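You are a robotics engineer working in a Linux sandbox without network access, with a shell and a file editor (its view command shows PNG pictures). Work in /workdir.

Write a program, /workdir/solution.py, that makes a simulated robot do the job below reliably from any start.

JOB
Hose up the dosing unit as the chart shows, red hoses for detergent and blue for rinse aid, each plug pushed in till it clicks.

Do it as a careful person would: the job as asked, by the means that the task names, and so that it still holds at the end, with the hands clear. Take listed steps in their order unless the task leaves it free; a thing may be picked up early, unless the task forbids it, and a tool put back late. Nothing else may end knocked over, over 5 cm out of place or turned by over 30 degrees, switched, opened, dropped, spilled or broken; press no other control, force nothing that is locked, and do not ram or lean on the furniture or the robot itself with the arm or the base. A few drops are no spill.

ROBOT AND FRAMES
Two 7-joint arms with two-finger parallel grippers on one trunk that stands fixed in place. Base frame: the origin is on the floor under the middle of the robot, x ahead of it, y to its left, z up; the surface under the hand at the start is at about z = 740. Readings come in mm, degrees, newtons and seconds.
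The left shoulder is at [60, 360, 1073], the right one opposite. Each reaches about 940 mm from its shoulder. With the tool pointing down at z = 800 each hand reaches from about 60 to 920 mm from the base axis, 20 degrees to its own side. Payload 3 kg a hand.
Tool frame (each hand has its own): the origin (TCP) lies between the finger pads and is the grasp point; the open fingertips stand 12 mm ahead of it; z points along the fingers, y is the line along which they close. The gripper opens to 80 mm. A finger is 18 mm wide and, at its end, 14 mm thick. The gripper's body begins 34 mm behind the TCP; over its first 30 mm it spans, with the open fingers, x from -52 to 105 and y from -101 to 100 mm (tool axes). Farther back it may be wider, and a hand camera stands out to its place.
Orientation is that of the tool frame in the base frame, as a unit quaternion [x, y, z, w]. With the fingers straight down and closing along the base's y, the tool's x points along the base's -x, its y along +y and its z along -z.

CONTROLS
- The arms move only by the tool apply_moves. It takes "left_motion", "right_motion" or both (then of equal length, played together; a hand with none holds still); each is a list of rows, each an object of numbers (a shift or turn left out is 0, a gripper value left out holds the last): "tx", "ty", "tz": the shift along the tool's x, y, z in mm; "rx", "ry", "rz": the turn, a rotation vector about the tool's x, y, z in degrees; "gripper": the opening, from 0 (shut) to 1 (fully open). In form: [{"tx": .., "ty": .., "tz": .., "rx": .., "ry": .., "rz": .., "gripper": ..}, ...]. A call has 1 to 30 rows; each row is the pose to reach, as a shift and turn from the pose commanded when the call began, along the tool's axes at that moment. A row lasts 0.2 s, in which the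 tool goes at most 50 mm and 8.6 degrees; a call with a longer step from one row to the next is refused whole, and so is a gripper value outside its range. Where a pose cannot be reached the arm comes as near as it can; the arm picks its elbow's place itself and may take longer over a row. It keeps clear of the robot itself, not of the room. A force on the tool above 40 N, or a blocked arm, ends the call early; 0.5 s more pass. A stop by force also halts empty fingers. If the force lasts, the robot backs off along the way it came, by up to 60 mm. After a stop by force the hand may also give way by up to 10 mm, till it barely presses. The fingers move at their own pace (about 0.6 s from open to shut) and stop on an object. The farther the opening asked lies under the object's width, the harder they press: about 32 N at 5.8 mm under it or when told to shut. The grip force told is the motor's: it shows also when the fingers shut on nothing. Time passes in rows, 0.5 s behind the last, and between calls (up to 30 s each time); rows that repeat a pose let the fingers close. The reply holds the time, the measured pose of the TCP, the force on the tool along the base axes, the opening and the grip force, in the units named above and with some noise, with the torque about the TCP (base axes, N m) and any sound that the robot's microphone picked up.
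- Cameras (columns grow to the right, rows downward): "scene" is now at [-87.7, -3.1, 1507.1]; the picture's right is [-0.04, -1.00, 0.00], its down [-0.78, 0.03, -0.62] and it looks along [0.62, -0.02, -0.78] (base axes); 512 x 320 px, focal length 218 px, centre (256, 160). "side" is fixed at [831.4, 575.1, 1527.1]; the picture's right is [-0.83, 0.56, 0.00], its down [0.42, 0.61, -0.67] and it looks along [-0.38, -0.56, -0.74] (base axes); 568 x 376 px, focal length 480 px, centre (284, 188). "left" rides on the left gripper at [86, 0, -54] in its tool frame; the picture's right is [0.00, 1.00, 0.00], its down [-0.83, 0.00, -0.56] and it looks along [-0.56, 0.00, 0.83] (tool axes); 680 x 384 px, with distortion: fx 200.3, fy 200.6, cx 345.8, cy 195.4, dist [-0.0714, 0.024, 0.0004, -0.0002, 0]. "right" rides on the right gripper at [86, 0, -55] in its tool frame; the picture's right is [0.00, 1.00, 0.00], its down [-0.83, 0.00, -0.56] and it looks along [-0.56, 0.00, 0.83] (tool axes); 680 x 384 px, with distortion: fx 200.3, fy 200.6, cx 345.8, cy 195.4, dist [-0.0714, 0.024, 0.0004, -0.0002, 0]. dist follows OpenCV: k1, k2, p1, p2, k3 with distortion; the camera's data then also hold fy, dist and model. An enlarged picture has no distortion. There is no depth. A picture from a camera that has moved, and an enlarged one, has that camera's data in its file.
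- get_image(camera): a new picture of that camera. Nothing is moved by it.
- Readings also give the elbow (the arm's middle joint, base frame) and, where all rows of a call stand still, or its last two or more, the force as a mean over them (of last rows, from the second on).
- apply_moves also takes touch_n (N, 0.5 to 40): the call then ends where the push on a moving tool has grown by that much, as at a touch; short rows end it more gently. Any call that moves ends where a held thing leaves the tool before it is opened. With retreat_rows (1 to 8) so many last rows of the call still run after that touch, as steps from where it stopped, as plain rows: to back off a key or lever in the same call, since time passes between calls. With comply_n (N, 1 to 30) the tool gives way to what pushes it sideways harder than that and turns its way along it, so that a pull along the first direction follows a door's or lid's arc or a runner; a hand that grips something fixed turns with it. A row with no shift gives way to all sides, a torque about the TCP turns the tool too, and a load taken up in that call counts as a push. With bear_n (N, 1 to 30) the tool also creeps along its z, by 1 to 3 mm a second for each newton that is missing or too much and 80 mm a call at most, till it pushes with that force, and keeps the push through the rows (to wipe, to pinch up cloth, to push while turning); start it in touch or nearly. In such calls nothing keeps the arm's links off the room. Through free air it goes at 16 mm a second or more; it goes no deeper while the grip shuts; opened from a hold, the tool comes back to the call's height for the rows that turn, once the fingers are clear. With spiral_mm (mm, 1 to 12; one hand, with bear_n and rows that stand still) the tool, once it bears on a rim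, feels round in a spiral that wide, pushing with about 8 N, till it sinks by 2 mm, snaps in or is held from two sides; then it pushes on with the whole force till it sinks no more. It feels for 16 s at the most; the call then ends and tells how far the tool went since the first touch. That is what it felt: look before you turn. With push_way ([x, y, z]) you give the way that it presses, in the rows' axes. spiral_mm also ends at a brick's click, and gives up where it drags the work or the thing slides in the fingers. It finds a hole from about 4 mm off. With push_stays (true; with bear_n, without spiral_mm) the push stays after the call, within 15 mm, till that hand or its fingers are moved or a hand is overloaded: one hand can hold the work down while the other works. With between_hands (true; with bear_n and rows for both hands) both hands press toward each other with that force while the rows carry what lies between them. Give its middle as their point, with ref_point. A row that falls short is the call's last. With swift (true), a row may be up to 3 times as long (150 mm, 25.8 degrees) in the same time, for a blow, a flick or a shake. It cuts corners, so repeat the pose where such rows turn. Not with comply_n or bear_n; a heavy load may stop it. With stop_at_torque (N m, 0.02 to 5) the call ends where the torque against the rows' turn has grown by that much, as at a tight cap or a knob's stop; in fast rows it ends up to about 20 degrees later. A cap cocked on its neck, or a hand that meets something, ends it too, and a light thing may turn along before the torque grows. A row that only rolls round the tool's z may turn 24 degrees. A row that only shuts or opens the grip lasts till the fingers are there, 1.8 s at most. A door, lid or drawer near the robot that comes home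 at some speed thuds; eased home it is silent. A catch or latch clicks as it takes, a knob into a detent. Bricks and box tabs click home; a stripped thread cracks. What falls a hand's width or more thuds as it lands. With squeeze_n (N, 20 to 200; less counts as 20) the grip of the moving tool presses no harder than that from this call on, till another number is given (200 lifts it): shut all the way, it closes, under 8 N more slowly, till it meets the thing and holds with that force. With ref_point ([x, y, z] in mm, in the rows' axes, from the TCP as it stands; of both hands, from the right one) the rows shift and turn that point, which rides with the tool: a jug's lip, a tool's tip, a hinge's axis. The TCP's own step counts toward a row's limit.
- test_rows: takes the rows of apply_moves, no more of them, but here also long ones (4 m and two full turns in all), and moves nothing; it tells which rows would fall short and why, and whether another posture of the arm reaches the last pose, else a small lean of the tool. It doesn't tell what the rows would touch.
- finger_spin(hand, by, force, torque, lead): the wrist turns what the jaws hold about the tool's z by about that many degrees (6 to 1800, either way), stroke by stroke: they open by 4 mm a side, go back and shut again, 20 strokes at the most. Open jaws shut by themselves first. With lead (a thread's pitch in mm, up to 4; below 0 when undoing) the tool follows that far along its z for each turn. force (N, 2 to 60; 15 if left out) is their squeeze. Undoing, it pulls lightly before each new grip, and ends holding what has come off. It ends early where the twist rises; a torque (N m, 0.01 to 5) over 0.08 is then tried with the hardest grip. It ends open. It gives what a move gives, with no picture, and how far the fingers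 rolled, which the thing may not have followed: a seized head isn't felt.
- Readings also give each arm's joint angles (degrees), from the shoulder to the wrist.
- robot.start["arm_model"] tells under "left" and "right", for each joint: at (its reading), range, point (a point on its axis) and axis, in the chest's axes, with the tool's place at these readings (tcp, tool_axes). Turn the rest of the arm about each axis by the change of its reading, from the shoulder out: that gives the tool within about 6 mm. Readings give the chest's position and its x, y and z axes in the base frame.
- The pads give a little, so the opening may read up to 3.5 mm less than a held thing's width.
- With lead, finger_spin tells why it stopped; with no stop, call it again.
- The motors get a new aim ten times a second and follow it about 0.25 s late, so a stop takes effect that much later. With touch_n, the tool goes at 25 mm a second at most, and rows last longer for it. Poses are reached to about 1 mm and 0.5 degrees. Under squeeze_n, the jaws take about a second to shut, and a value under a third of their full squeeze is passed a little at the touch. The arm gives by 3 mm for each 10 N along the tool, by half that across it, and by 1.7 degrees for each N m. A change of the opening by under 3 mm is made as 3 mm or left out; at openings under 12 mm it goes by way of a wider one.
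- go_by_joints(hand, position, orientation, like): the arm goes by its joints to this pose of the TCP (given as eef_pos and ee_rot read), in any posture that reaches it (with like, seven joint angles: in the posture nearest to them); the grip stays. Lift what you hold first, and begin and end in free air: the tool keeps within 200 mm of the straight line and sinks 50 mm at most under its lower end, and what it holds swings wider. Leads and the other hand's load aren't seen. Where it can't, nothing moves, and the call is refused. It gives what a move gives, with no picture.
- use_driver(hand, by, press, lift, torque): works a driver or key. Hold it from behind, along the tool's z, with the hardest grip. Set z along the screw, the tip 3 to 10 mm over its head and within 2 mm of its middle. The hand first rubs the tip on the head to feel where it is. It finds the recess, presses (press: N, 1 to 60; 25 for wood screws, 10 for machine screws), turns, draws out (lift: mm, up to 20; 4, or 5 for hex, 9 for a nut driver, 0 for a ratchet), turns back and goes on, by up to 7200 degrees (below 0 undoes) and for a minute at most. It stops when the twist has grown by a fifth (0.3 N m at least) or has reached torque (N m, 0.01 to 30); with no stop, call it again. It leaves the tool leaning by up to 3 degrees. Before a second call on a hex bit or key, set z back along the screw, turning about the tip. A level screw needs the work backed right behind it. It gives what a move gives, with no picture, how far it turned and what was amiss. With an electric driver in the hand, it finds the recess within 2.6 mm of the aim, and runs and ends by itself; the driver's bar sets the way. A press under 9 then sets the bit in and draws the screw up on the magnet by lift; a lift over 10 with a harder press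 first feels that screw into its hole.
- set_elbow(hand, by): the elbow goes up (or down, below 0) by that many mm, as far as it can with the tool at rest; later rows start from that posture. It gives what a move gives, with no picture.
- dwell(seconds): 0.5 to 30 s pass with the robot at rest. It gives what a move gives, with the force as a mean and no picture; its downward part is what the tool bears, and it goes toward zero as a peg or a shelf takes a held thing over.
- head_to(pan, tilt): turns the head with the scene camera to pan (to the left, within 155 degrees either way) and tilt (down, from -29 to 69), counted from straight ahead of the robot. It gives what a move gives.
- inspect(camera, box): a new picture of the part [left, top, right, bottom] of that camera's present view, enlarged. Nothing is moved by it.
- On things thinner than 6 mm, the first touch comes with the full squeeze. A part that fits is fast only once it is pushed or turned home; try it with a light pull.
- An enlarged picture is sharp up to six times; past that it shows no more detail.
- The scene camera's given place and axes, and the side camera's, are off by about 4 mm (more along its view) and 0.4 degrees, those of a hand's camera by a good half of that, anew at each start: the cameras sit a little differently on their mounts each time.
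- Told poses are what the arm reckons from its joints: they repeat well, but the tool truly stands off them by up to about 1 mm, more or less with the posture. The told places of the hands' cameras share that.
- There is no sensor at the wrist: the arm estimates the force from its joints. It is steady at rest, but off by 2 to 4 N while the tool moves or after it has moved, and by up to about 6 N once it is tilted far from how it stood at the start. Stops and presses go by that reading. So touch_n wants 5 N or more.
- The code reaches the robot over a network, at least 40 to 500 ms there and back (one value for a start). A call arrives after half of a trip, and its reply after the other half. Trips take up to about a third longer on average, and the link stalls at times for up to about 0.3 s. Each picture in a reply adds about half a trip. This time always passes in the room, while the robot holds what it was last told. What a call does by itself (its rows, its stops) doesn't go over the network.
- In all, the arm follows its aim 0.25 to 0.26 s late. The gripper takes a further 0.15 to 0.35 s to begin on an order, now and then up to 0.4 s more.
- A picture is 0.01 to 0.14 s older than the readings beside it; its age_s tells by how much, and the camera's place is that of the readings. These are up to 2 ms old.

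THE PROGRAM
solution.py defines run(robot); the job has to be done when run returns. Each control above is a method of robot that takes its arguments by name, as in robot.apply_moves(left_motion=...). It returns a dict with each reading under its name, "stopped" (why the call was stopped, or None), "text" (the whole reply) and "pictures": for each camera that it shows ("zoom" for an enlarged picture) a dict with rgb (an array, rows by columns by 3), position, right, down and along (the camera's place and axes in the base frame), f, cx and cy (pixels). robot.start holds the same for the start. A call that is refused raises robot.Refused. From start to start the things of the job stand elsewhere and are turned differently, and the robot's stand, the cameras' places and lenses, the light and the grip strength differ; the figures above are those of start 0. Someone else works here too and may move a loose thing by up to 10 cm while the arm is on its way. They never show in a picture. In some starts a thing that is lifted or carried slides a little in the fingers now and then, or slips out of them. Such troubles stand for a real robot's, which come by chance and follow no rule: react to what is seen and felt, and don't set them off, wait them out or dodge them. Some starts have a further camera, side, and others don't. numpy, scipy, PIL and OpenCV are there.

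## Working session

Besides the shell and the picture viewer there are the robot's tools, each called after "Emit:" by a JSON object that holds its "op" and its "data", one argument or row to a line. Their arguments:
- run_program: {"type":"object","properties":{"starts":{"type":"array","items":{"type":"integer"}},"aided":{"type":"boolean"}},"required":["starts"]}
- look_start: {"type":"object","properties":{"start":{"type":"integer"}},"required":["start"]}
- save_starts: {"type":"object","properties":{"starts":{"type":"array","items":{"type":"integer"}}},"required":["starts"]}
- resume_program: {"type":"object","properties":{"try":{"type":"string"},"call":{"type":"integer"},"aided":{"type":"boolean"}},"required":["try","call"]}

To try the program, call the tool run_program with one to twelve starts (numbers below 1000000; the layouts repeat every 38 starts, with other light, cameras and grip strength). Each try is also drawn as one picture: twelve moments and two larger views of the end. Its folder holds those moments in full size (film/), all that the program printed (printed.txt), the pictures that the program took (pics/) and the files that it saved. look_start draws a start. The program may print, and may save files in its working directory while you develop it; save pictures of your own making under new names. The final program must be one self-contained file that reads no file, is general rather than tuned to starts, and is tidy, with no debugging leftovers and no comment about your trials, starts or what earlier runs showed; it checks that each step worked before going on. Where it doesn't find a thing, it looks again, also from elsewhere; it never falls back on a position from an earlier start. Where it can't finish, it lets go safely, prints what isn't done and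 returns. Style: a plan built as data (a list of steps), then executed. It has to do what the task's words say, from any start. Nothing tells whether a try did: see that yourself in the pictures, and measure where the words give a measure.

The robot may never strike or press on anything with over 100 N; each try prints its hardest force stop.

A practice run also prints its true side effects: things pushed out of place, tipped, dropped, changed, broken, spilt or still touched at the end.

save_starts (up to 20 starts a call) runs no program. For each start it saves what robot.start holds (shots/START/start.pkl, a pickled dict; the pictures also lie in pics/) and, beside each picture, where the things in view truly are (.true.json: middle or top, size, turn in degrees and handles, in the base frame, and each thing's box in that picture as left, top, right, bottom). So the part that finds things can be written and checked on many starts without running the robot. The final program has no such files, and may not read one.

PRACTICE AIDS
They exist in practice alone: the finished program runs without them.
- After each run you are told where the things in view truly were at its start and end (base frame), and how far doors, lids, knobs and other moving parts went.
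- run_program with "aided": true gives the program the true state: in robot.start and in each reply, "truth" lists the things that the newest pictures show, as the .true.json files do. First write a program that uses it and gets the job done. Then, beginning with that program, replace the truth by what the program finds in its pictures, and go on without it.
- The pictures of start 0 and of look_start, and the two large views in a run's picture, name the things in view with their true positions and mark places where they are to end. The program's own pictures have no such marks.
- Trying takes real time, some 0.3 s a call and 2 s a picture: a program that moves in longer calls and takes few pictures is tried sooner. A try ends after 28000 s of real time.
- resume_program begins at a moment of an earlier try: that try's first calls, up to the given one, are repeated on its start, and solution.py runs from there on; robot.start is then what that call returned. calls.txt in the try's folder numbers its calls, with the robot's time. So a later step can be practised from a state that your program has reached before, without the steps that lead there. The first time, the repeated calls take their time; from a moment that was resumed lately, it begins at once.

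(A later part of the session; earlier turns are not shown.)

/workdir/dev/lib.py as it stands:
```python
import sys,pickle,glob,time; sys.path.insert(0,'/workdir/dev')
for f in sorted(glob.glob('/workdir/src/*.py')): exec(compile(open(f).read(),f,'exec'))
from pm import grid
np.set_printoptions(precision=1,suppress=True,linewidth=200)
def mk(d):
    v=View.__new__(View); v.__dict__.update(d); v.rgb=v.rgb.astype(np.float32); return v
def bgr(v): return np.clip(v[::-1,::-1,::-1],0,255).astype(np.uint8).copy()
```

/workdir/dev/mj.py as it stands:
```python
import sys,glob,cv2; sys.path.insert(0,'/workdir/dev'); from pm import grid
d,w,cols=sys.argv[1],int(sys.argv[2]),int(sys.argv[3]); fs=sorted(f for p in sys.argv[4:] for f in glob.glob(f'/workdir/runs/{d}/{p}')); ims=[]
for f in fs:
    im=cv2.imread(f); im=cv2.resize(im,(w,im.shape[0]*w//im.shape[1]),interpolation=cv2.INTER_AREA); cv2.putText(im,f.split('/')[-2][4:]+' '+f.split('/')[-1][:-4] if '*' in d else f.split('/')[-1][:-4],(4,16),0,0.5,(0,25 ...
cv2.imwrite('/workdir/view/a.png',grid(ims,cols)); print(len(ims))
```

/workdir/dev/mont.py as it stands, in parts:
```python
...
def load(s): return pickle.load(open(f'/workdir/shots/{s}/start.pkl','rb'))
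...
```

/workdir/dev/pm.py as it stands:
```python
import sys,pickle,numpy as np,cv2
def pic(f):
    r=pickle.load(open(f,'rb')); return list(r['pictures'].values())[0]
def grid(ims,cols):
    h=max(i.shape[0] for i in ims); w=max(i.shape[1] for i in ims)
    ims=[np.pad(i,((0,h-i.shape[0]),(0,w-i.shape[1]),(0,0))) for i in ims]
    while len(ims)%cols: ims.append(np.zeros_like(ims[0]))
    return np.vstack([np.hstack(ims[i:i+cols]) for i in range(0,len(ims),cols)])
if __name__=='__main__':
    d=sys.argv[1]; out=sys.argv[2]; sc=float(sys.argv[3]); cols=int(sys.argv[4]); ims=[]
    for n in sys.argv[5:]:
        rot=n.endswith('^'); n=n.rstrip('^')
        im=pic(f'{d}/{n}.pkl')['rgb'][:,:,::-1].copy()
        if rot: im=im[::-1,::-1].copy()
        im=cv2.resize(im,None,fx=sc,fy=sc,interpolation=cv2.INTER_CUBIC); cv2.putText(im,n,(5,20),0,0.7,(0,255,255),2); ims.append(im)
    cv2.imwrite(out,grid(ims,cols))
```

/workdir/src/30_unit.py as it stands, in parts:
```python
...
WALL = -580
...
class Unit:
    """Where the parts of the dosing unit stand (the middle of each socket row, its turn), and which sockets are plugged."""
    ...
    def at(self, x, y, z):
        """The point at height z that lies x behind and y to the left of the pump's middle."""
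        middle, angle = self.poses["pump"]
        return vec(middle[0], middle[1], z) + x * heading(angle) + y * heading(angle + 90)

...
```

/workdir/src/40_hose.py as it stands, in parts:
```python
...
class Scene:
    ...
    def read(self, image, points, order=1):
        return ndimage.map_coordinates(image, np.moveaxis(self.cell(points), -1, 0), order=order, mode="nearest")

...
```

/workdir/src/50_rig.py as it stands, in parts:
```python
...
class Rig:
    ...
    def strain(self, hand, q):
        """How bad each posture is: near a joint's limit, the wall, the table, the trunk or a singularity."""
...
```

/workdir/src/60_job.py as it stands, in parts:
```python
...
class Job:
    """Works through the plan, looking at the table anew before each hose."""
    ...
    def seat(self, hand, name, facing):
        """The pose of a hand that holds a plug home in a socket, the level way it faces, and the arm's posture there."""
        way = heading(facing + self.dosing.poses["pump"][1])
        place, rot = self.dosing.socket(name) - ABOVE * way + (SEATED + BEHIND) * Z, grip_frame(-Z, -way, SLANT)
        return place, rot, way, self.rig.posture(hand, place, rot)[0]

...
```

Emit:
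{"op": "run_program", "data": {
  "starts": [0,1,2,16,25,27]
}}

```text
start 0: the program ran to its end; ended at 1204 s after 822 calls; force stops 0; side effects: none; picture: runs/015_start0/film.png
truly, at the start (base frame, mm): red hose middle [409.0, 113.0, 744.0]; red hose plug middle [397.0, 377.0, 748.0], turned -74.0 degrees; red hose plug middle [423.0, -151.0, 748.0], turned -95.0 degrees; blue hose middle [440.0, -25.0, 744.0]; blue hose plug middle [451.0, 239.0, 748.0], turned 14.0 degrees; blue hose plug middle [419.0, -287.0, 748.0], turned 49.0 degrees; red hose middle [525.0, -100.0, 746.0]; red hose plug middle [538.0, 162.0, 749.0], turned 83.0 degrees; red hose plug middle [516.0, -361.0, 748.0], turned -9.0 degrees; blue hose middle [519.0, 47.0, 746.0]; blue hose plug middle [554.0, 307.0, 748.0], turned 157.0 degrees; blue hose plug middle [481.0, -212.0, 748.0], turned 30.0 degrees; blanking plug middle [658.0, -235.0, 798.0], turned 90.0 degrees; stacking post middle [478.0, 480.0, 785.0], turned 90.0 degrees; hose chart middle [846.0, 19.0, 903.0], turned -105.0 degrees; orange marker peg middle [420.0, 509.0, 767.0], turned 90.0 degrees
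truly, at the end (base frame, mm): red hose middle [656.0, 142.0, 986.0]; red hose plug middle [650.0, 245.0, 876.0], turned 143.0 degrees; red hose plug middle [648.0, 110.0, 838.0], turned -10.0 degrees; blue hose middle [707.0, 129.0, 912.0]; blue hose plug middle [650.0, 325.0, 875.0], turned 143.0 degrees; blue hose plug middle [648.0, -14.0, 838.0], turned -10.0 degrees; red hose middle [673.0, -128.0, 925.0]; red hose plug middle [648.0, 54.0, 838.0], turned -175.0 degrees; red hose plug middle [658.0, -283.0, 798.0], turned 36.0 degrees; blue hose middle [701.0, -154.0, 937.0]; blue hose plug middle [648.0, -70.0, 838.0], turned -175.0 degrees; blue hose plug middle [658.0, -187.0, 798.0], turned 26.0 degrees; blanking plug middle [658.0, -235.0, 798.0], turned 90.0 degrees; hose chart middle [846.0, 19.0, 903.0], turned -105.0 degrees; stacking post middle [478.0, 480.0, 785.0], turned 90.0 degrees
Trouble: the plug did not click into detergent CAN
Trouble: the plug did not click into detergent CAN
Trouble: the plug did not click into detergent CAN
open 0
10!0!0!SSSSSSSSRSSSRS0SS23

start 1: the program ran to its end; ended at 657 s after 391 calls; force stops 0; side effects: none; picture: runs/015_start1/film.png
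truly, at the start (base frame, mm): red hose middle [335.0, 150.0, 747.0]; red hose plug middle [286.0, 376.0, 748.0], turned -65.0 degrees; red hose plug middle [293.0, -31.0, 754.0], turned 32.0 degrees; blue hose middle [305.0, -10.0, 745.0]; blue hose plug middle [343.0, 247.0, 748.0], turned 74.0 degrees; blue hose plug middle [317.0, -273.0, 748.0], turned 41.0 degrees; red hose middle [438.0, -160.0, 745.0]; red hose plug middle [446.0, 97.0, 749.0], turned 76.0 degrees; red hose plug middle [458.0, -421.0, 748.0], turned 85.0 degrees; blue hose middle [454.0, -64.0, 752.0]; blue hose plug middle [412.0, 193.0, 748.0], turned -59.0 degrees; blue hose plug middle [530.0, -311.0, 796.0], turned -66.0 degrees; blanking plug middle [558.0, -285.0, 798.0], turned 90.0 degrees; hose chart middle [755.0, 5.0, 903.0], turned -86.0 degrees; stacking post middle [378.0, 430.0, 785.0], turned 90.0 degrees; cross divider middle [585.0, 517.0, 771.0], turned -90.0 degrees
truly, at the end (base frame, mm): red hose middle [566.0, 92.0, 985.0]; red hose plug middle [550.0, 195.0, 876.0], turned 144.0 degrees; red hose plug middle [548.0, 60.0, 838.0], turned -10.0 degrees; blue hose middle [604.0, 78.0, 929.0]; blue hose plug middle [550.0, 275.0, 875.0], turned 142.0 degrees; blue hose plug middle [548.0, -64.0, 838.0], turned -10.0 degrees; red hose middle [602.0, -170.0, 911.0]; red hose plug middle [548.0, 4.0, 838.0], turned -175.0 degrees; red hose plug middle [559.0, -332.0, 798.0], turned 35.0 degrees; blue hose middle [615.0, -203.0, 927.0]; blue hose plug middle [548.0, -120.0, 838.0], turned -175.0 degrees; blue hose plug middle [558.0, -237.0, 798.0], turned 23.0 degrees; blanking plug middle [558.0, -285.0, 798.0], turned 90.0 degrees; hose chart middle [755.0,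 5.0, 903.0], turned -86.0 degrees; stacking post middle [378.0, 430.0, 785.0], turned 90.0 degrees
Trouble: the plug did not click into TANK
open 0
S10H3!3H2

start 2: the program ran to its end; ended at 530 s after 343 calls; force stops 0; side effects: none; picture: runs/015_start2/film.png
truly, at the start (base frame, mm): red hose middle [366.0, 19.0, 746.0]; red hose plug middle [406.0, 280.0, 748.0], turned 45.0 degrees; red hose plug middle [329.0, -242.0, 748.0], turned 9.0 degrees; blue hose middle [361.0, -93.0, 745.0]; blue hose plug middle [390.0, 157.0, 751.0], turned -22.0 degrees; blue hose plug middle [336.0, -345.0, 748.0], turned 136.0 degrees; red hose middle [475.0, -117.0, 744.0]; red hose plug middle [497.0, 146.0, 748.0], turned -64.0 degrees; red hose plug middle [452.0, -380.0, 748.0], turned -128.0 degrees; blue hose middle [457.0, -40.0, 744.0]; blue hose plug middle [467.0, 223.0, 748.0], turned -64.0 degrees; blue hose plug middle [448.0, -304.0, 748.0], turned -43.0 degrees; blanking plug middle [608.0, -285.0, 798.0], turned 90.0 degrees; hose chart middle [835.0, 39.0, 903.0], turned -90.0 degrees; stacking post middle [428.0, 430.0, 785.0], turned 90.0 degrees; cross divider middle [635.0, 517.0, 771.0], turned -90.0 degrees
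truly, at the end (base frame, mm): red hose middle [628.0, 94.0, 981.0]; red hose plug middle [600.0, 195.0, 875.0], turned 145.0 degrees; red hose plug middle [598.0, 60.0, 838.0], turned -10.0 degrees; blue hose middle [615.0, 91.0, 963.0]; blue hose plug middle [600.0, 275.0, 875.0], turned 141.0 degrees; blue hose plug middle [598.0, -64.0, 838.0], turned -10.0 degrees; red hose middle [633.0, -173.0, 922.0]; red hose plug middle [598.0, 4.0, 838.0], turned -175.0 degrees; red hose plug middle [608.0, -333.0, 798.0], turned 35.0 degrees; blue hose middle [643.0, -207.0, 941.0]; blue hose plug middle [598.0, -120.0, 838.0], turned -175.0 degrees; blue hose plug middle [608.0, -236.0, 798.0], turned 24.0 degrees; blanking plug middle [608.0, -285.0, 798.0], turned 90.0 degrees; hose chart middle [835.0, 39.0, 903.0], turned -90.0 degrees; stacking post middle [428.0, 430.0, 785.0], turned 90.0 degrees
open 0
S01HS3S2

start 16: the program ran to its end; ended at 793 s after 438 calls; force stops 0; side effects: none; picture: runs/015_start16/film.png
truly, at the start (base frame, mm): red hose middle [278.0, -54.0, 744.0]; red hose plug middle [282.0, 209.0, 748.0], turned -63.0 degrees; red hose plug middle [274.0, -318.0, 748.0], turned -80.0 degrees; blue hose middle [329.0, -56.0, 744.0]; blue hose plug middle [343.0, 208.0, 748.0], turned -65.0 degrees; blue hose plug middle [316.0, -319.0, 748.0], turned -82.0 degrees; red hose middle [466.0, -168.0, 745.0]; red hose plug middle [436.0, 91.0, 751.0], turned 2.0 degrees; red hose plug middle [518.0, -426.0, 748.0], turned -132.0 degrees; blue hose middle [424.0, 69.0, 745.0]; blue hose plug middle [424.0, 332.0, 748.0], turned -99.0 degrees; blue hose plug middle [414.0, -192.0, 748.0], turned 53.0 degrees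; hose chart middle [774.0, 90.0, 903.0], turned -92.0 degrees; blanking plug middle [558.0, -285.0, 798.0], turned 90.0 degrees; stacking post middle [378.0, 430.0, 785.0], turned 90.0 degrees; cross divider middle [585.0, 517.0, 771.0], turned -90.0 degrees
truly, at the end (base frame, mm): red hose middle [570.0, 93.0, 983.0]; red hose plug middle [550.0, 195.0, 875.0], turned 145.0 degrees; red hose plug middle [548.0, 60.0, 838.0], turned -10.0 degrees; blue hose middle [558.0, 91.0, 965.0]; blue hose plug middle [550.0, 275.0, 875.0], turned 142.0 degrees; blue hose plug middle [548.0, -64.0, 838.0], turned -10.0 degrees; red hose middle [592.0, -168.0, 911.0]; red hose plug middle [548.0, 4.0, 838.0], turned 95.0 degrees; red hose plug middle [558.0, -333.0, 798.0], turned 36.0 degrees; blue hose middle [599.0, -196.0, 937.0]; blue hose plug middle [548.0, -120.0, 838.0], turned 95.0 degrees; blue hose plug middle [558.0, -237.0, 798.0], turned 25.0 degrees; blanking plug middle [558.0, -285.0, 798.0], turned 90.0 degrees; hose chart middle [774.0, 90.0, 903.0], turned -92.0 degrees; stacking post middle [378.0, 430.0, 785.0], turned 90.0 degrees
Trouble: an arm fell short of its pose
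open 0
01SSSH!HS3H2

start 25: the program ran to its end; ended at 643 s after 421 calls; force stops 0; side effects: none; picture: runs/015_start25/film.png
truly, at the start (base frame, mm): red hose middle [302.0, 125.0, 744.0]; red hose plug middle [317.0, 388.0, 748.0], turned -65.0 degrees; red hose plug middle [287.0, -138.0, 748.0], turned -81.0 degrees; blue hose middle [341.0, -3.0, 744.0]; blue hose plug middle [357.0, 260.0, 748.0], turned -70.0 degrees; blue hose plug middle [324.0, -266.0, 748.0], turned -82.0 degrees; red hose middle [461.0, -58.0, 745.0]; red hose plug middle [419.0, 203.0, 749.0], turned 103.0 degrees; red hose plug middle [498.0, -320.0, 748.0], turned 61.0 degrees; blue hose middle [423.0, 84.0, 746.0]; blue hose plug middle [373.0, 339.0, 748.0], turned 51.0 degrees; blue hose plug middle [423.0, -170.0, 748.0], turned 60.0 degrees; blanking plug middle [558.0, -235.0, 798.0], turned 90.0 degrees; hose chart middle [743.0, -64.0, 903.0], turned -107.0 degrees; cross divider middle [585.0, 567.0, 771.0], turned -90.0 degrees; cross divider middle [535.0, 567.0, 771.0], turned -90.0 degrees
truly, at the end (base frame, mm): red hose middle [579.0, 144.0, 980.0]; red hose plug middle [550.0, 245.0, 875.0], turned 145.0 degrees; red hose plug middle [548.0, 110.0, 838.0], turned -10.0 degrees; blue hose middle [565.0, 140.0, 963.0]; blue hose plug middle [550.0, 325.0, 875.0], turned 142.0 degrees; blue hose plug middle [548.0, -14.0, 838.0], turned -10.0 degrees; red hose middle [567.0, -128.0, 927.0]; red hose plug middle [547.0, 54.0, 838.0], turned -175.0 degrees; red hose plug middle [558.0, -283.0, 798.0], turned 36.0 degrees; blue hose middle [594.0, -157.0, 940.0]; blue hose plug middle [548.0, -70.0, 838.0], turned -175.0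 degrees; blue hose plug middle [558.0, -187.0, 798.0], turned 25.0 degrees; blanking plug middle [558.0, -235.0, 798.0], turned 90.0 degrees; hose chart middle [743.0, -64.0, 903.0], turned -107.0 degrees; stacking post middle [378.0, 480.0, 785.0], turned 90.0 degrees
open 0
0S1SSSSS2H3

start 27: the program ran to its end; ended at 429 s after 300 calls; force stops 0; side effects: none; picture: runs/015_start27/film.png
truly, at the start (base frame, mm): red hose middle [412.0, 78.0, 744.0]; red hose plug middle [408.0, 342.0, 748.0], turned -62.0 degrees; red hose plug middle [416.0, -185.0, 748.0], turned -76.0 degrees; blue hose middle [491.0, -139.0, 744.0]; blue hose plug middle [451.0, 113.0, 748.0], turned 22.0 degrees; blue hose plug middle [550.0, -389.0, 748.0], turned 142.0 degrees; red hose middle [511.0, -69.0, 746.0]; red hose plug middle [550.0, 192.0, 748.0], turned -65.0 degrees; red hose plug middle [477.0, -330.0, 748.0], turned 39.0 degrees; blue hose middle [470.0, 69.0, 745.0]; blue hose plug middle [465.0, 334.0, 748.0], turned -81.0 degrees; blue hose plug middle [470.0, -195.0, 749.0], turned 92.0 degrees; blanking plug middle [658.0, -235.0, 798.0], turned 90.0 degrees; stacking post middle [478.0, 480.0, 785.0], turned 90.0 degrees; stacking post middle [478.0, 538.0, 785.0], turned 90.0 degrees; orange marker peg middle [420.0, 509.0, 767.0], turned 90.0 degrees
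truly, at the end (base frame, mm): red hose middle [675.0, 144.0, 982.0]; red hose plug middle [650.0, 245.0, 875.0], turned 145.0 degrees; red hose plug middle [648.0, 110.0, 838.0], turned -10.0 degrees; blue hose middle [689.0, -158.0, 942.0]; blue hose plug middle [648.0, -70.0, 838.0], turned -175.0 degrees; blue hose plug middle [658.0, -187.0, 798.0], turned 24.0 degrees; red hose middle [679.0, -123.0, 923.0]; red hose plug middle [648.0, 54.0, 838.0], turned -175.0 degrees; red hose plug middle [658.0, -283.0, 798.0], turned 35.0 degrees; blue hose middle [663.0, 140.0, 964.0]; blue hose plug middle [650.0, 325.0, 875.0], turned 142.0 degrees; blue hose plug middle [648.0, -14.0, 838.0], turned -10.0 degrees; blanking plug middle [658.0, -235.0, 798.0], turned 90.0 degrees; stacking post middle [478.0, 480.0, 785.0], turned 90.0 degrees; hose chart middle [888.0, 31.0, 903.0], turned -96.0 degrees
open 0
01H3S2
```

```bash
cd /workdir && grep -n -A14 "^plug_in left detergent CAN" runs/015_start0/log.txt | cut -c1-330 | head -40; python dev/mj.py 015_start0 480 4 'd*_top.jpg'
```

```text
105:plug_in left detergent CAN -35
106-  #101 125s go_by l [501.8 313.2 982.1] q[ 20 -13 -19 149  27  38 -92] g16.4 F[0 0 1]  
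107-  #102 127s go_by l [544.1 301.7 983.1] q[  26   -8  -24  147   64   31 -103] g16.4 F[ 0 -1  2]  
108-  #103 128s go_by l [586.6 289.5 984.4] q[  42   -2  -32  140   99   17 -118] g16.4 F[0 1 3]  
109-  #104 130s apply l [643.6 249.3 934.3] q[  45   16  -34  128  110   24 -121] g16.4 F[0 0 1]  
110-  #106 131s apply l [643.6 249.4 904.7] q[  44   20  -33  127  116   26 -126] g16.4 F[1 0 3]  
111-  #107 136s apply l [642.  248.2 889.3] q[  46   22  -34  127  125   25 -136] g16.4 F[1 0 3] ['bear_n'] stopped in row 3 (left hand): it sank and bears again, or is held from two sides; the commanded pose is now th the left tool went since the first touch: [-1.8, -1.3, -10.0]
112-  #108 136s apply l [647.5 247.4 934.4] q[  44   16  -33  128  111   24 -121] g16.4 F[1 1 2]  
113-  #110 138s apply l [647.4 246.4 904. ] q[  44   20  -32  127  115   26 -125] g16.4 F[1 0 2]  
114-  #111 147s apply l [642.5 248.4 888.4] q[  45   22  -33  127  121   24 -133] g16.4 F[-2  0  4] ['bear_n'] stopped in row 3 (left hand): it sank and bears again, or is held from two sides; the commanded pose is now th the left tool went since the first touch: [-5.3, 1.6, -11.6]
115-  #112 148s apply l [639.8 252.5 934.4] q[  44   15  -32  129  111   24 -123] g16.4 F[0 0 1]  
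116-  #114 149s apply l [641.  251.9 903.5] q[  43   19  -32  128  116   26 -126] g16.4 F[1 0 3]  
117-  #115 157s apply l [641.4 248.9 888.4] q[  45   22  -32  127  125   24 -136] g16.4 F[4 0 2] ['bear_n'] stopped in row 3 (left hand): it sank and bears again, or is held from two sides; the commanded pose is now th the left tool went since the first touch: [0.6, -3.4, -11.3]
118-recover
119-recover
--
173:plug_in left detergent CAN -35
174-  #160 218s go_by l [501.4 312.7 982.4] q[ 23 -13 -22 149  29  39 -89] g16.4 F[0 0 2]  
175-  #161 219s go_by l [543.8 300.6 983.1] q[ 29  -8 -27 146  65  33 -98] g16.4 F[2 0 1]  
176-  #162 221s go_by l [586.9 289.4 984.6] q[  33   -2  -24  140   98   18 -117] g16.4 F[0 1 3]  
177-  #163 223s apply l [643.  250.1 934.9] q[  34   14  -22  128  111   21 -123] g16.4 F[0 0 2]  
178-  #165 225s apply l [643.9 248.8 903.8] q[  33   18  -22  127  116   23 -129] g16.4 F[1 1 3]  
179-  #166 242s apply l [640.8 250.  891.9] q[  34   20  -22  127  124   23 -135] g16.4 F[ 2 -5  9] ['bear_n']  the left tool went since the first touch: [-3.1, 0.9, -4.6]
180-  #167 243s apply l [647.1 250.6 931.2] q[  33   15  -21  127  109   20 -122] g16.4 F[0 0 1]  
181-  #168 244s apply l [647.9 247.6 934.6] q[  33   14  -21  127  109   21 -122] g16.4 F[0 0 1]  
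182-  #170 245s apply l [646.9 246.1 903.9] q[  32   18  -21  126  116   23 -128] g16.4 F[0 0 2]  
183-  #171 253s apply l [642.  249.  889.4] q[  33   20  -21  126  119   21 -134] g16.4 F[-1 -2  3] ['bear_n'] stopped in row 3 (left hand): it sank and bears again, or is held from two sides; the commanded pose is now th the left tool went since the first touch: [-4.9, 3.3, -9.6]
184-  #172 254s apply l [640.1 252.9 935.3] q[  32   13  -20  129  109   21 -123] g16.4 F[1 0 2]  
185-  #174 256s apply l [641.3 252.3 902.8] q[  32   18  -21  127  116   24 -130] g16.4 F[1 0 2]  
186-  #175 273s apply l [640.3 250.6 891.6] q[  33   19  -21  126  125   22 -135] g16.4 F[-4 -1 11] ['bear_n']  the left tool went since the first touch: [-1.4, -0.9, -3.7]
187-recover
--
241:plug_in left detergent CAN -35
242-  #219 333s go_by l [500.7 313.1 981.1] q[ 17 -12 -15 149  27  39 -88] g16.4 F[0 0 1]  
243-  #220 334s go_by l [543.6 301.3 983.8] q[  27   -8  -24  147   62   30 -101] g16.4 F[ 1 -1  3]  
244-  #221 336s go_by l [586.4 289.4 984.5] q[  42   -2  -32  140   99   17 -118] g16.4 F[0 0 3]  
245-  #222 337s apply l [643.6 248.7 934.4] q[  45   15  -33  128  110   24 -121] g16.4 F[1 0 1]  
246-  #224 338s apply l [644.  250.2 904. ] q[  44   20  -33  127  116   26 -126] g16.4 F[1 0 4]  
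247-  #225 345s apply l [647.  246.  894.3] q[  44   22  -33  126  119   26 -129] g16.4 F[1 0 3] ['bear_n'] stopped in row 3 (left hand): it sank and bears again, or is held from two sides; the commanded pose is now th the left tool went since the first touch: [3.1, -3.7, -6.6]
248-  #226 346s apply l [647.9 247.3 934.4] q[  44   16  -32  127  109   24 -120] g16.4 F[1 0 1]  
24
```

View /workdir/view/a.png

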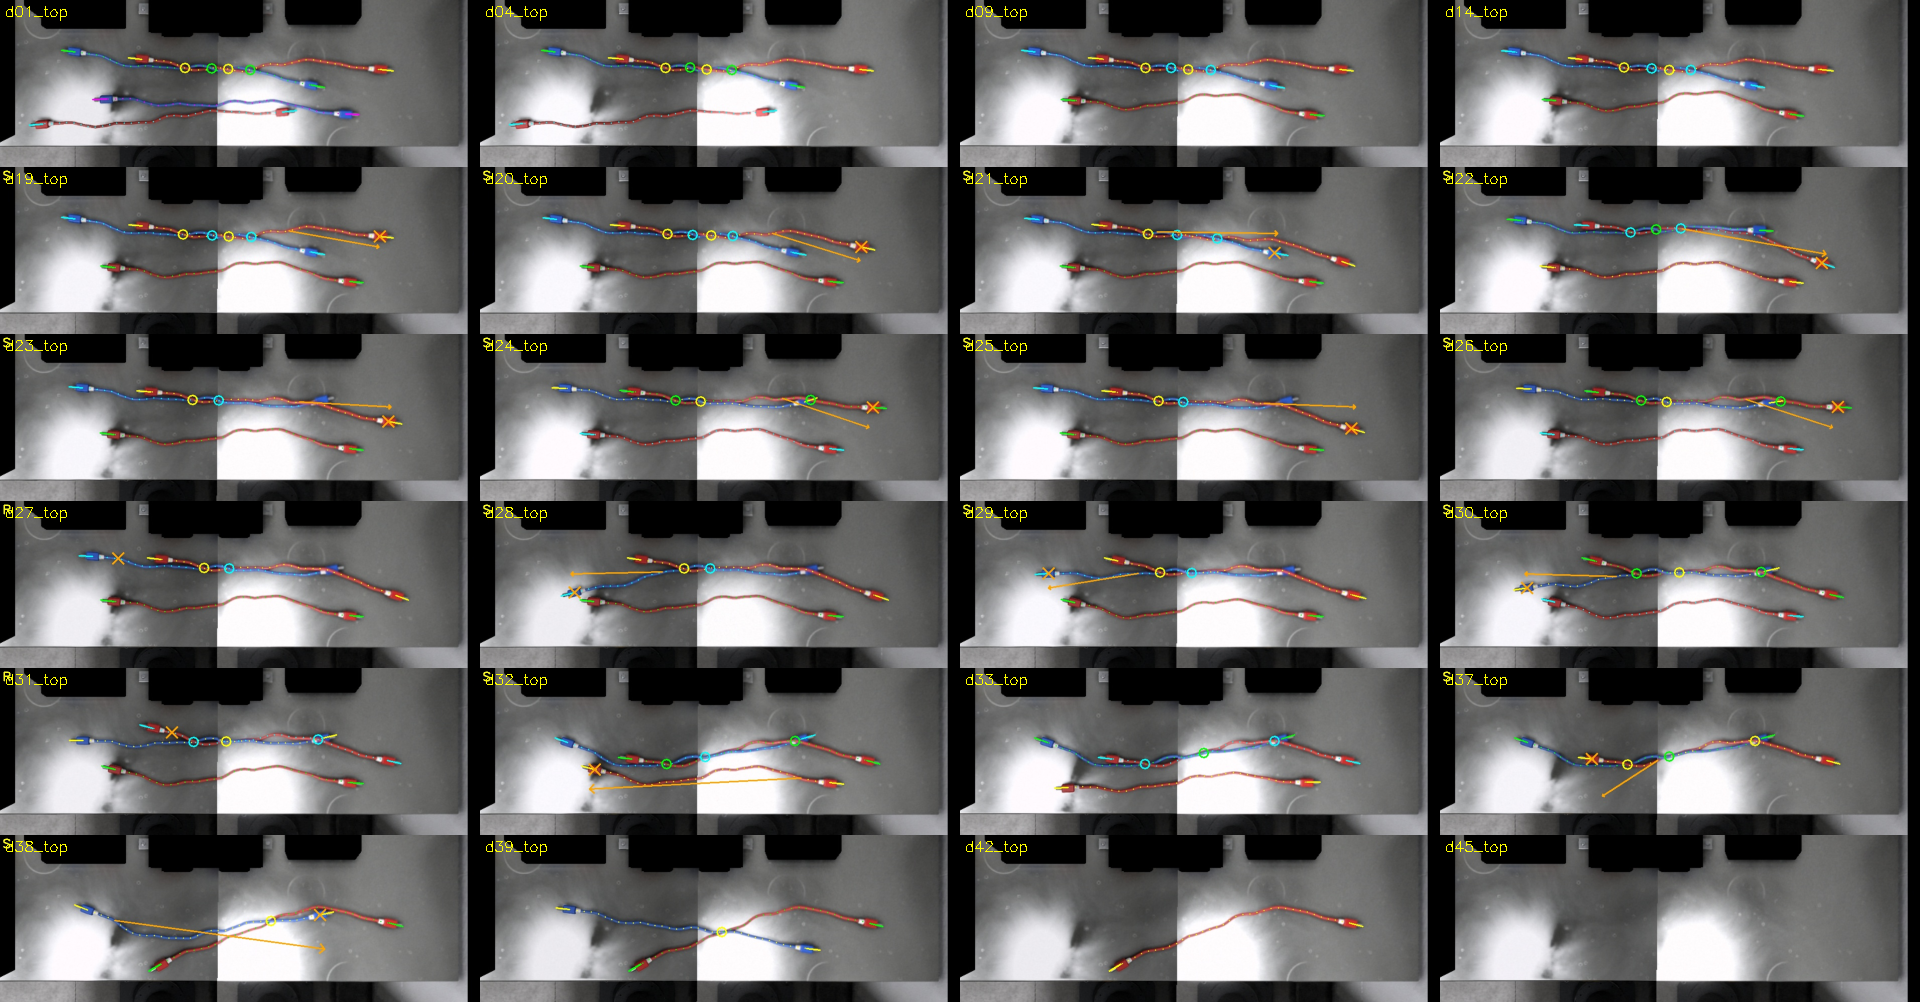

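```bash
cd /workdir && grep -h -B1 "bear_n" runs/015_start0/log.txt | grep bear_n | sed -E 's/q\[.*\] g/g/; s/stopped in row 3 \(.* hand\)://; s/; the commanded pose is now th//; s/the (left|right) tool went since the first touch//' | cut -c1-200; ls runs/015_start0/*.jpg | grep -v top | xargs -n1 basename | tr '\n' ' '; python dev/mj.py 015_start0 480 4 'd0[2-8]_[pt][lr]*.jpg' 'd1[03]_[pt][lr]*.jpg' 'd3[456]_pl*'
```

```text
  #55 58s apply l [643.1 330.7 887.3] g16.4 F[ 0 -1  3] ['bear_n']  it sank and bears again, or is held from two sides : [-1.1, 0.7, -9.4] heard: snap
  #68 78s apply r [638.7 -11.9 850.4] g16.4 F[-1 -1  2] ['bear_n']  it sank and bears again, or is held from two sides; the commanded pose is now t : [-0.8, 0.2, -9.0] heard: snap
  #107 136s apply l [642.  248.2 889.3] g16.4 F[1 0 3] ['bear_n']  it sank and bears again, or is held from two sides : [-1.8, -1.3, -10.0]
  #111 147s apply l [642.5 248.4 888.4] g16.4 F[-2  0  4] ['bear_n']  it sank and bears again, or is held from two sides : [-5.3, 1.6, -11.6]
  #115 157s apply l [641.4 248.9 888.4] g16.4 F[4 0 2] ['bear_n']  it sank and bears again, or is held from two sides : [0.6, -3.4, -11.3]
  #166 242s apply l [640.8 250.  891.9] g16.4 F[ 2 -5  9] ['bear_n']  : [-3.1, 0.9, -4.6]
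  #171 253s apply l [642.  249.  889.4] g16.4 F[-1 -2  3] ['bear_n']  it sank and bears again, or is held from two sides : [-4.9, 3.3, -9.6]
  #175 273s apply l [640.3 250.6 891.6] g16.4 F[-4 -1 11] ['bear_n']  : [-1.4, -0.9, -3.7]
  #225 345s apply l [647.  246.  894.3] g16.4 F[1 0 3] ['bear_n']  it sank and bears again, or is held from two sides : [3.1, -3.7, -6.6]
  #229 365s apply l [643.1 247.7 893.8] g16.4 F[13  1  8] ['bear_n']  : [-4.8, 1.1, -4.0]
  #234 373s apply l [640.9 250.  892.8] g16.4 F[2 0 4] ['bear_n']  it sank and bears again, or is held from two sides : [0.7, -2.5, -7.3]
  #634 924s apply l [643.  247.8 889. ] g16.4 F[1 0 2] ['bear_n']  it sank and bears again, or is held from two sides : [-0.7, -1.6, -8.0]
  #638 935s apply l [642.7 248.5 887.9] g16.4 F[ 3 -1  4] ['bear_n']  it sank and bears again, or is held from two sides : [-4.8, 1.8, -12.4] heard: snap
  #652 957s apply r [639.1 112.1 850. ] g16.4 F[-4  0  4] ['bear_n']  it sank and bears again, or is held from two sides; the commanded pose is now t : [-0.5, 0.0, -8.7] heard: snap
  #744 1086s apply r [ 650.  -190.1  809.8] g16.4 F[0 0 3] ['bear_n']  it sank and bears again, or is held from two sides; the commanded pose is now t : [-0.4, -0.3, -9.3] heard: snap
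  #758 1109s apply l [640.3 -70.4 848.3] g16.4 F[-3  2  4] ['bear_n']  it sank and bears again, or is held from two sides : [-0.2, -0.1, -9.2] heard: snap
  #797 1167s apply r [ 651.4 -287.3  811.3] g16.4 F[0 1 2] ['bear_n']  it sank and bears again, or is held from two sides; the commanded pose is now t : [0.5, 0.1, -12.9] heard: snap
  #810 1187s apply l [639.7  53.3 849.5] g16.4 F[-2  1  2] ['bear_n']  it sank and bears again, or is held from two sides : [-1.0, 0.0, -9.4] heard: snap
d02_plug_inleft.jpg d03_plug_inright.jpg d05_plug_inleft.jpg d06_plug_inleft.jpg d07_plug_inleft.jpg d08_trouble.jpg d10_plug_inleft.jpg d11_plug_inleft.jpg d12_plug_inleft.jpg d13_trouble.jpg d15_plug_inleft.jpg d16_plug_inleft.jpg d17_plug_inleft.jpg d18_trouble.jpg d34_plug_inleft.jpg d35_plug_inleft.jpg d36_plug_inright.jpg d40_plug_inright.jpg d41_plug_inleft.jpg d43_plug_inright.jpg d44_plug_inleft.jpg 11
```

View /workdir/view/a.png

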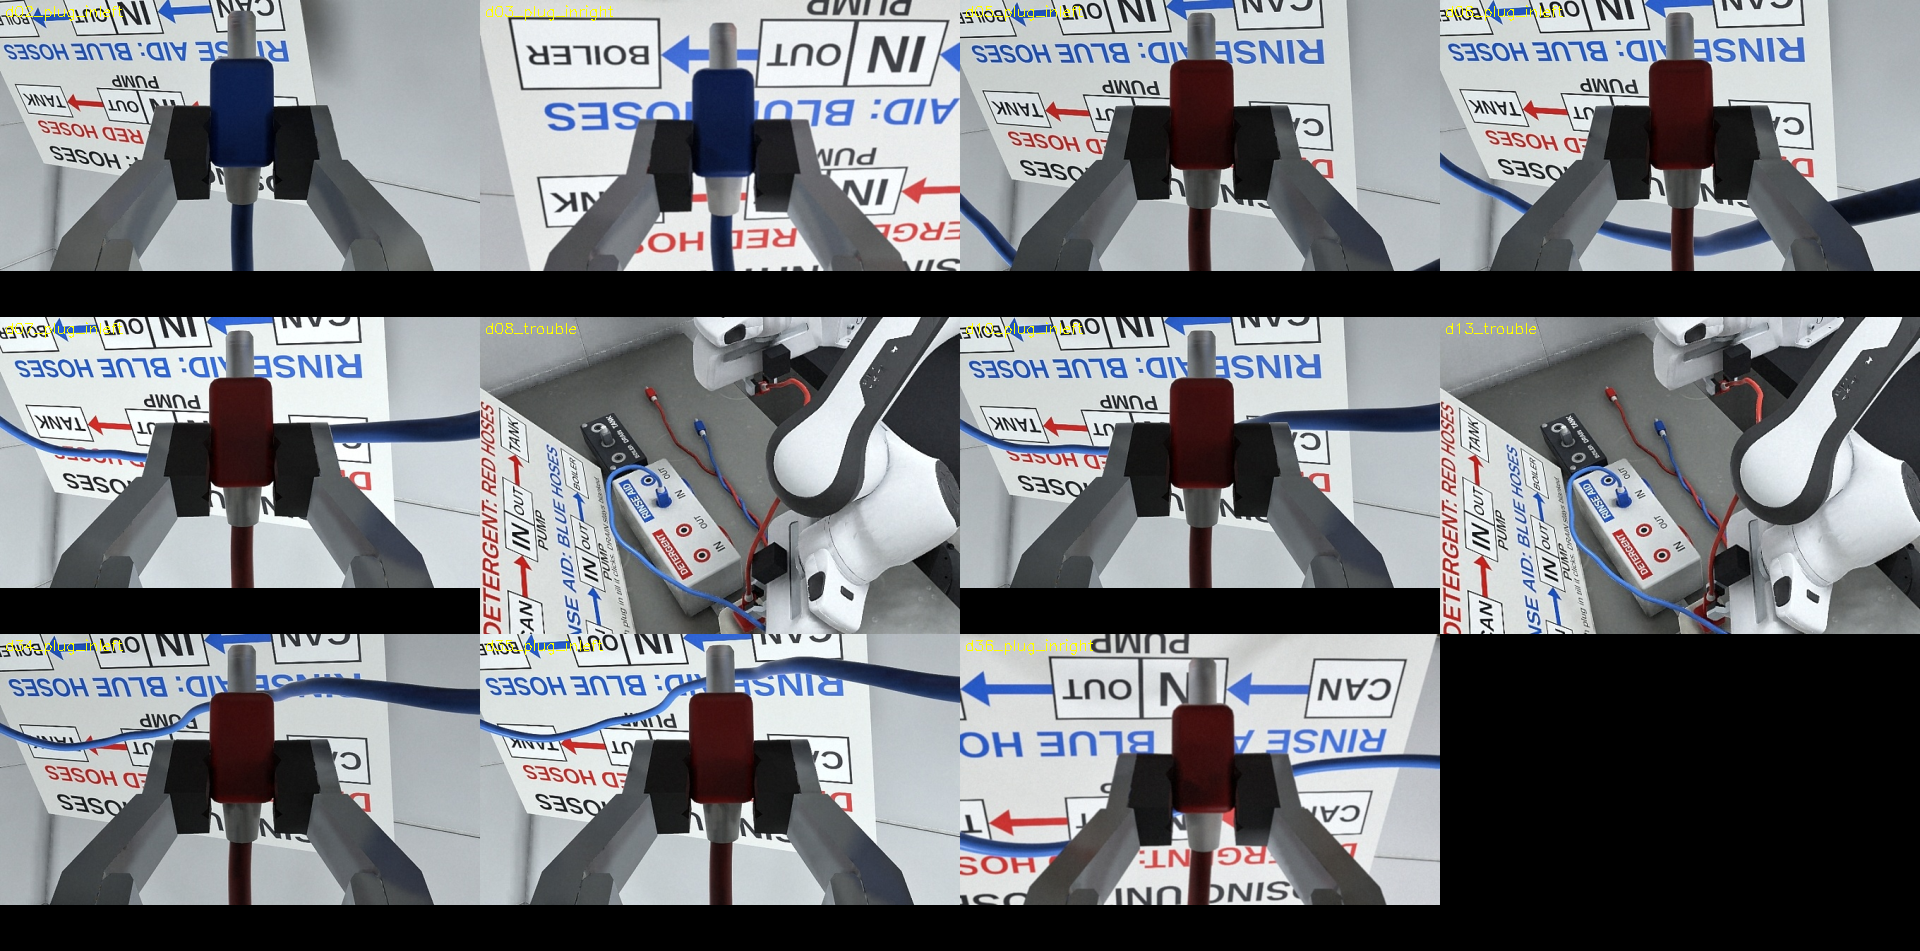

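```bash
cd /workdir && cat > dev/bn.sh <<'E'
#!/bin/bash
for d in "$@"; do echo "== $d"; grep -h -E "^plug_in|bear_n" /workdir/runs/$d/log.txt | sed -E "s/q\[[^]]*\] g/g/; s/stopped in row 3 \([a-z]* hand\)://; s/; the commanded pose is now th?//; s/the (left|right) tool went since the first touch//; s/it sank and bears again, or is held from two sides/sank/; s/\['bear_n'\]//; s/apply//; s/heard://; s/ +/ /g" | awk '/^plug_in/{n=$3" "$4; next}{print n,$0}' | cut -c1-150; done
E
chmod +x dev/bn.sh; dev/bn.sh 015_start1 015_start2 015_start16 | grep -v -E "rinse (IN|CAN)|gent IN"; grep -n -B7 -A3 "^recover" runs/015_start16/log.txt | cut -c1-250 | head -14; ls runs/015_start1/*.jpg | xargs -n1 basename | tr '\n' ' '; python dev/mj.py 015_start1 480 4 'd*_plug_inright.jpg' 'd*trouble*'; cat > dev/k3.py <<'E'
exec(open('dev/lib.py').read())
class R: start=pickle.load(open('shots/0/start.pkl','rb'))
j=Job(R)
for s,vs,po in pickle.load(open('dev/D.pkl','rb')):
  if s in (0,1,4,5):
    j.dosing=Unit(po); j.rig.wall=j.dosing.at(0,WALL,0)[1]
    for hand,name,fs in (('left','detergent CAN',(-35,-10,0,10)),('right','BOILER',(0,10,25))):
        print(s,name,*['%d:%.1f%s'%(f,j.rig.strain(hand,j.seat(hand,name,f)[3][None])[0],j.seat(hand,name,f)[3].astype(int)[3:]) for f in fs])
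E
python dev/k3.py
```

```text
== 015_start1
detergent CAN  #128 192s l [542.1 197.9 888.9] g16.4 F[0 0 4] sank : [-1.1, -2.3, -9.6]
detergent CAN  #132 204s l [542.5 198.3 887.6] g16.4 F[-2 -2 3] sank : [-4.0, 1.6, -12.1] snap
TANK 35  #219 348s r [ 551.2 -340.5 815.2] g16.1 F[ 0 1 -1] sank : [0.3, -2.3, -3.1]
TANK 35  #223 362s r [ 551.9 -338.7 814.1] g16.1 F[-1 1 0] sank : [-2.6, -4.2, -8.1]
TANK 35  #227 382s r [ 541.5 -341.2 821.3] g16.4 F[ 1 -2 4] : [-5.7, -0.4, -0.6]
TANK 35  #276 458s r [ 552.8 -336.7 810. ] g16.1 F[-2 1 0] sank : [1.9, 1.5, -13.3] snap
detergent OUT  #289 481s l [540.2 3.5 849.2] g16.1 F[2 1 1] sank : [-0.4, 0.3, -9.0] snap
BOILER 25  #359 598s r [ 551.1 -239. 811.8] g16.1 F[-2 1 -6] sank : [1.4, 2.1, -10.5]
BOILER 25  #363 610s r [ 551.1 -239.3 809.5] g16.1 F[-1 3 -4] sank : [-3.1, -0.5, -10.2] snap
rinse OUT  #378 636s l [ 539.2 -120.4 850. ] g16.1 F[1 0 3] sank : [-0.3, 0.1, -9.3] snap
== 015_start2
detergent CAN  #75 99s l [592.7 199.5 886.1] g16.4 F[-1 0 2] sank : [-0.3, 0.1, -9.2] snap
TANK 35  #236 357s r [ 601.5 -338. 809.1] g16.4 F[ 1 -2 0] sank : [-0.1, -0.2, -9.2] snap
detergent OUT  #249 380s l [590.1 3.1 849. ] g16.4 F[-1 -1 0] sank : [-0.2, 0.0, -9.0] snap
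BOILER 25  #315 484s r [ 600.8 -238.9 809.8] g16.4 F[-1 -1 0] sank : [-0.8, 1.1, -9.9] snap
rinse OUT  #330 510s l [ 590.3 -121. 849.3] g16.4 F[-1 0 2] sank : [-0.2, -0.1, -8.9] snap
== 015_start16
detergent CAN  #49 74s l [542.9 199.8 886.2] g16.4 F[0 0 1] sank : [-0.5, 0.1, -9.5] snap
TANK 35  #323 571s r [ 551.8 -338.3 810. ] g16.4 F[1 2 2] sank : [-1.6, -0.8, -12.6] snap
detergent OUT  #336 596s l [539.7 3.3 849.6] g16.4 F[0 1 0] sank : [-0.5, 0.2, -8.8] snap
BOILER 25  #406 728s r [ 550.3 -239.9 812.4] g16.4 F[2 2 0] sank : [-0.6, 1.1, -7.7]
BOILER 25  #410 741s r [ 551.1 -239.4 810.3] g16.4 F[1 1 0] sank : [-5.4, -0.1, -13.0] snap
rinse OUT  #425 771s l [ 540. -120.7 849.3] g16.4 F[0 0 0] sank : [-0.9, -0.1, -9.4] snap
256-look_closely right (array([ 333. , -428.2,  748.5]), array([-0.4, -0.9,  0. ]), 17, (0, 0, 1, 0, 0, 0))
257-   corrected [1.  5.2 0. ] [-0.3 -0.9  0. ]
258-  #216 378s apply r [ 333.2 -428.5  820.4] q[ 42  -8 -70 173 -42  12 -54] g29.0 F[-1  0  1]   right hand out of reach, approached as far as the arm can: row 2 (row 2: the arm would meet the robot's body; short by 5.0 mm and 1.0 degrees)
259-  #217 379s apply r [ 333.2 -428.4  820.4] q[ 42  -8 -70 173 -42  12 -54] g29.0 F[-1  0  1]   right hand out of reach, approached as far as the arm can: row 1 (row 1: the arm would meet the robot's body; short by 15.0 mm and 1.0 degrees)
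260-  #218 380s apply r [ 333.2 -428.4  820.4] q[ 42  -8 -70 173 -42  12 -54] g29.0 F[-1  0  1]   right hand out of reach, approached as far as the arm can: row 1 (row 1: the arm would meet the robot's body; short by 15.0 mm and 1.0 degrees)
261-  #219 381s apply r [ 333.2 -428.4  820.4] q[ 42  -8 -70 173 -42  12 -54] g29.0 F[-1  0  1]   right hand out of reach, approached as far as the arm can: row 1 (row 1: the arm would meet the robot's body; short by 15.0 mm and 1.0 degrees)
262-  #220 382s apply r [ 333.2 -428.4  820.4] q[ 42  -8 -70 173 -42  12 -54] g29.0 F[-1  0  1]   right hand out of reach, approached as far as the arm can: row 1 (row 1: the arm would meet the robot's body; short by 15.0 mm and 1.0 degrees)
263:recover
264:recover
265-  #222 385s dwell  
266-  #223 386s apply l [ 376.6  488.6 1079.7] q[ -3 -39 -16 152 -11  66 -57] g80.0 F[ 0  0 -1]  
267-  #224 387s apply r [ 333.2 -428.5  820.4] q[ 42  -8 -70 173 -42  12 -54] g29.0 F[-1  0  1]  
d01_top.jpg d02_top.jpg d03_plug_inleft.jpg d04_plug_inright.jpg d05_top.jpg d06_plug_inleft.jpg d07_plug_inleft.jpg d08_plug_inright.jpg d09_top.jpg d10_top.jpg d11_plug_inright.jpg d12_plug_inright.jpg d13_plug_inright.jpg d14_trouble.jpg d15_top.jpg d16_plug_inright.jpg d17_plug_inleft.jpg d18_top.jpg d19_top.jpg d20_plug_inright.jpg d21_plug_inright.jpg d22_plug_inleft.jpg d23_top.jpg 9
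0 detergent CAN -35:1.2[ 127  119   28 -128] -10:2.1[ 126  137   24 -101] 0:2.5[122 141  13 -96] 10:2.7[118 139   3 -85]
0 BOILER 0:3.3[ 113 -148   13 -192] 10:3.8[ 115  152   19 -110] 25:2.2[ 117  146   22 -138]
1 detergent CAN -35:1.5[ 142  134   30 -131] -10:2.6[ 146 -138   43  104] 0:3.0[ 136 -146   12 -190] 10:2.7[153  18 -25  38]
1 BOILER 0:3.9[ 137 -154   27 -194] 10:5.1[ 138  159   31 -114] 25:2.5[ 139  151   34 -143]
4 detergent CAN -35:1.4[ 121  127   22 -125] -10:2.5[ 115  147    7 -111] 0:2.7[133  21 -24  16] 10:2.2[132  17 -14  37]
4 BOILER 0:4.6[ 120  153   22 -105] 10:2.8[ 121  153   23 -132] 25:1.6[ 123  137   30 -137]
5 detergent CAN -35:1.3[ 145  129   30 -138] -10:2.8[ 148 -140   42   94] 0:3.0[ 149 -136   49  106] 10:3.4[ 140 -136   15 -198]
5 BOILER 0:2.9[ 133 -150   21 -183] 10:5.4[ 134  160   25 -106] 25:3.6[ 137  154   34 -129]
```

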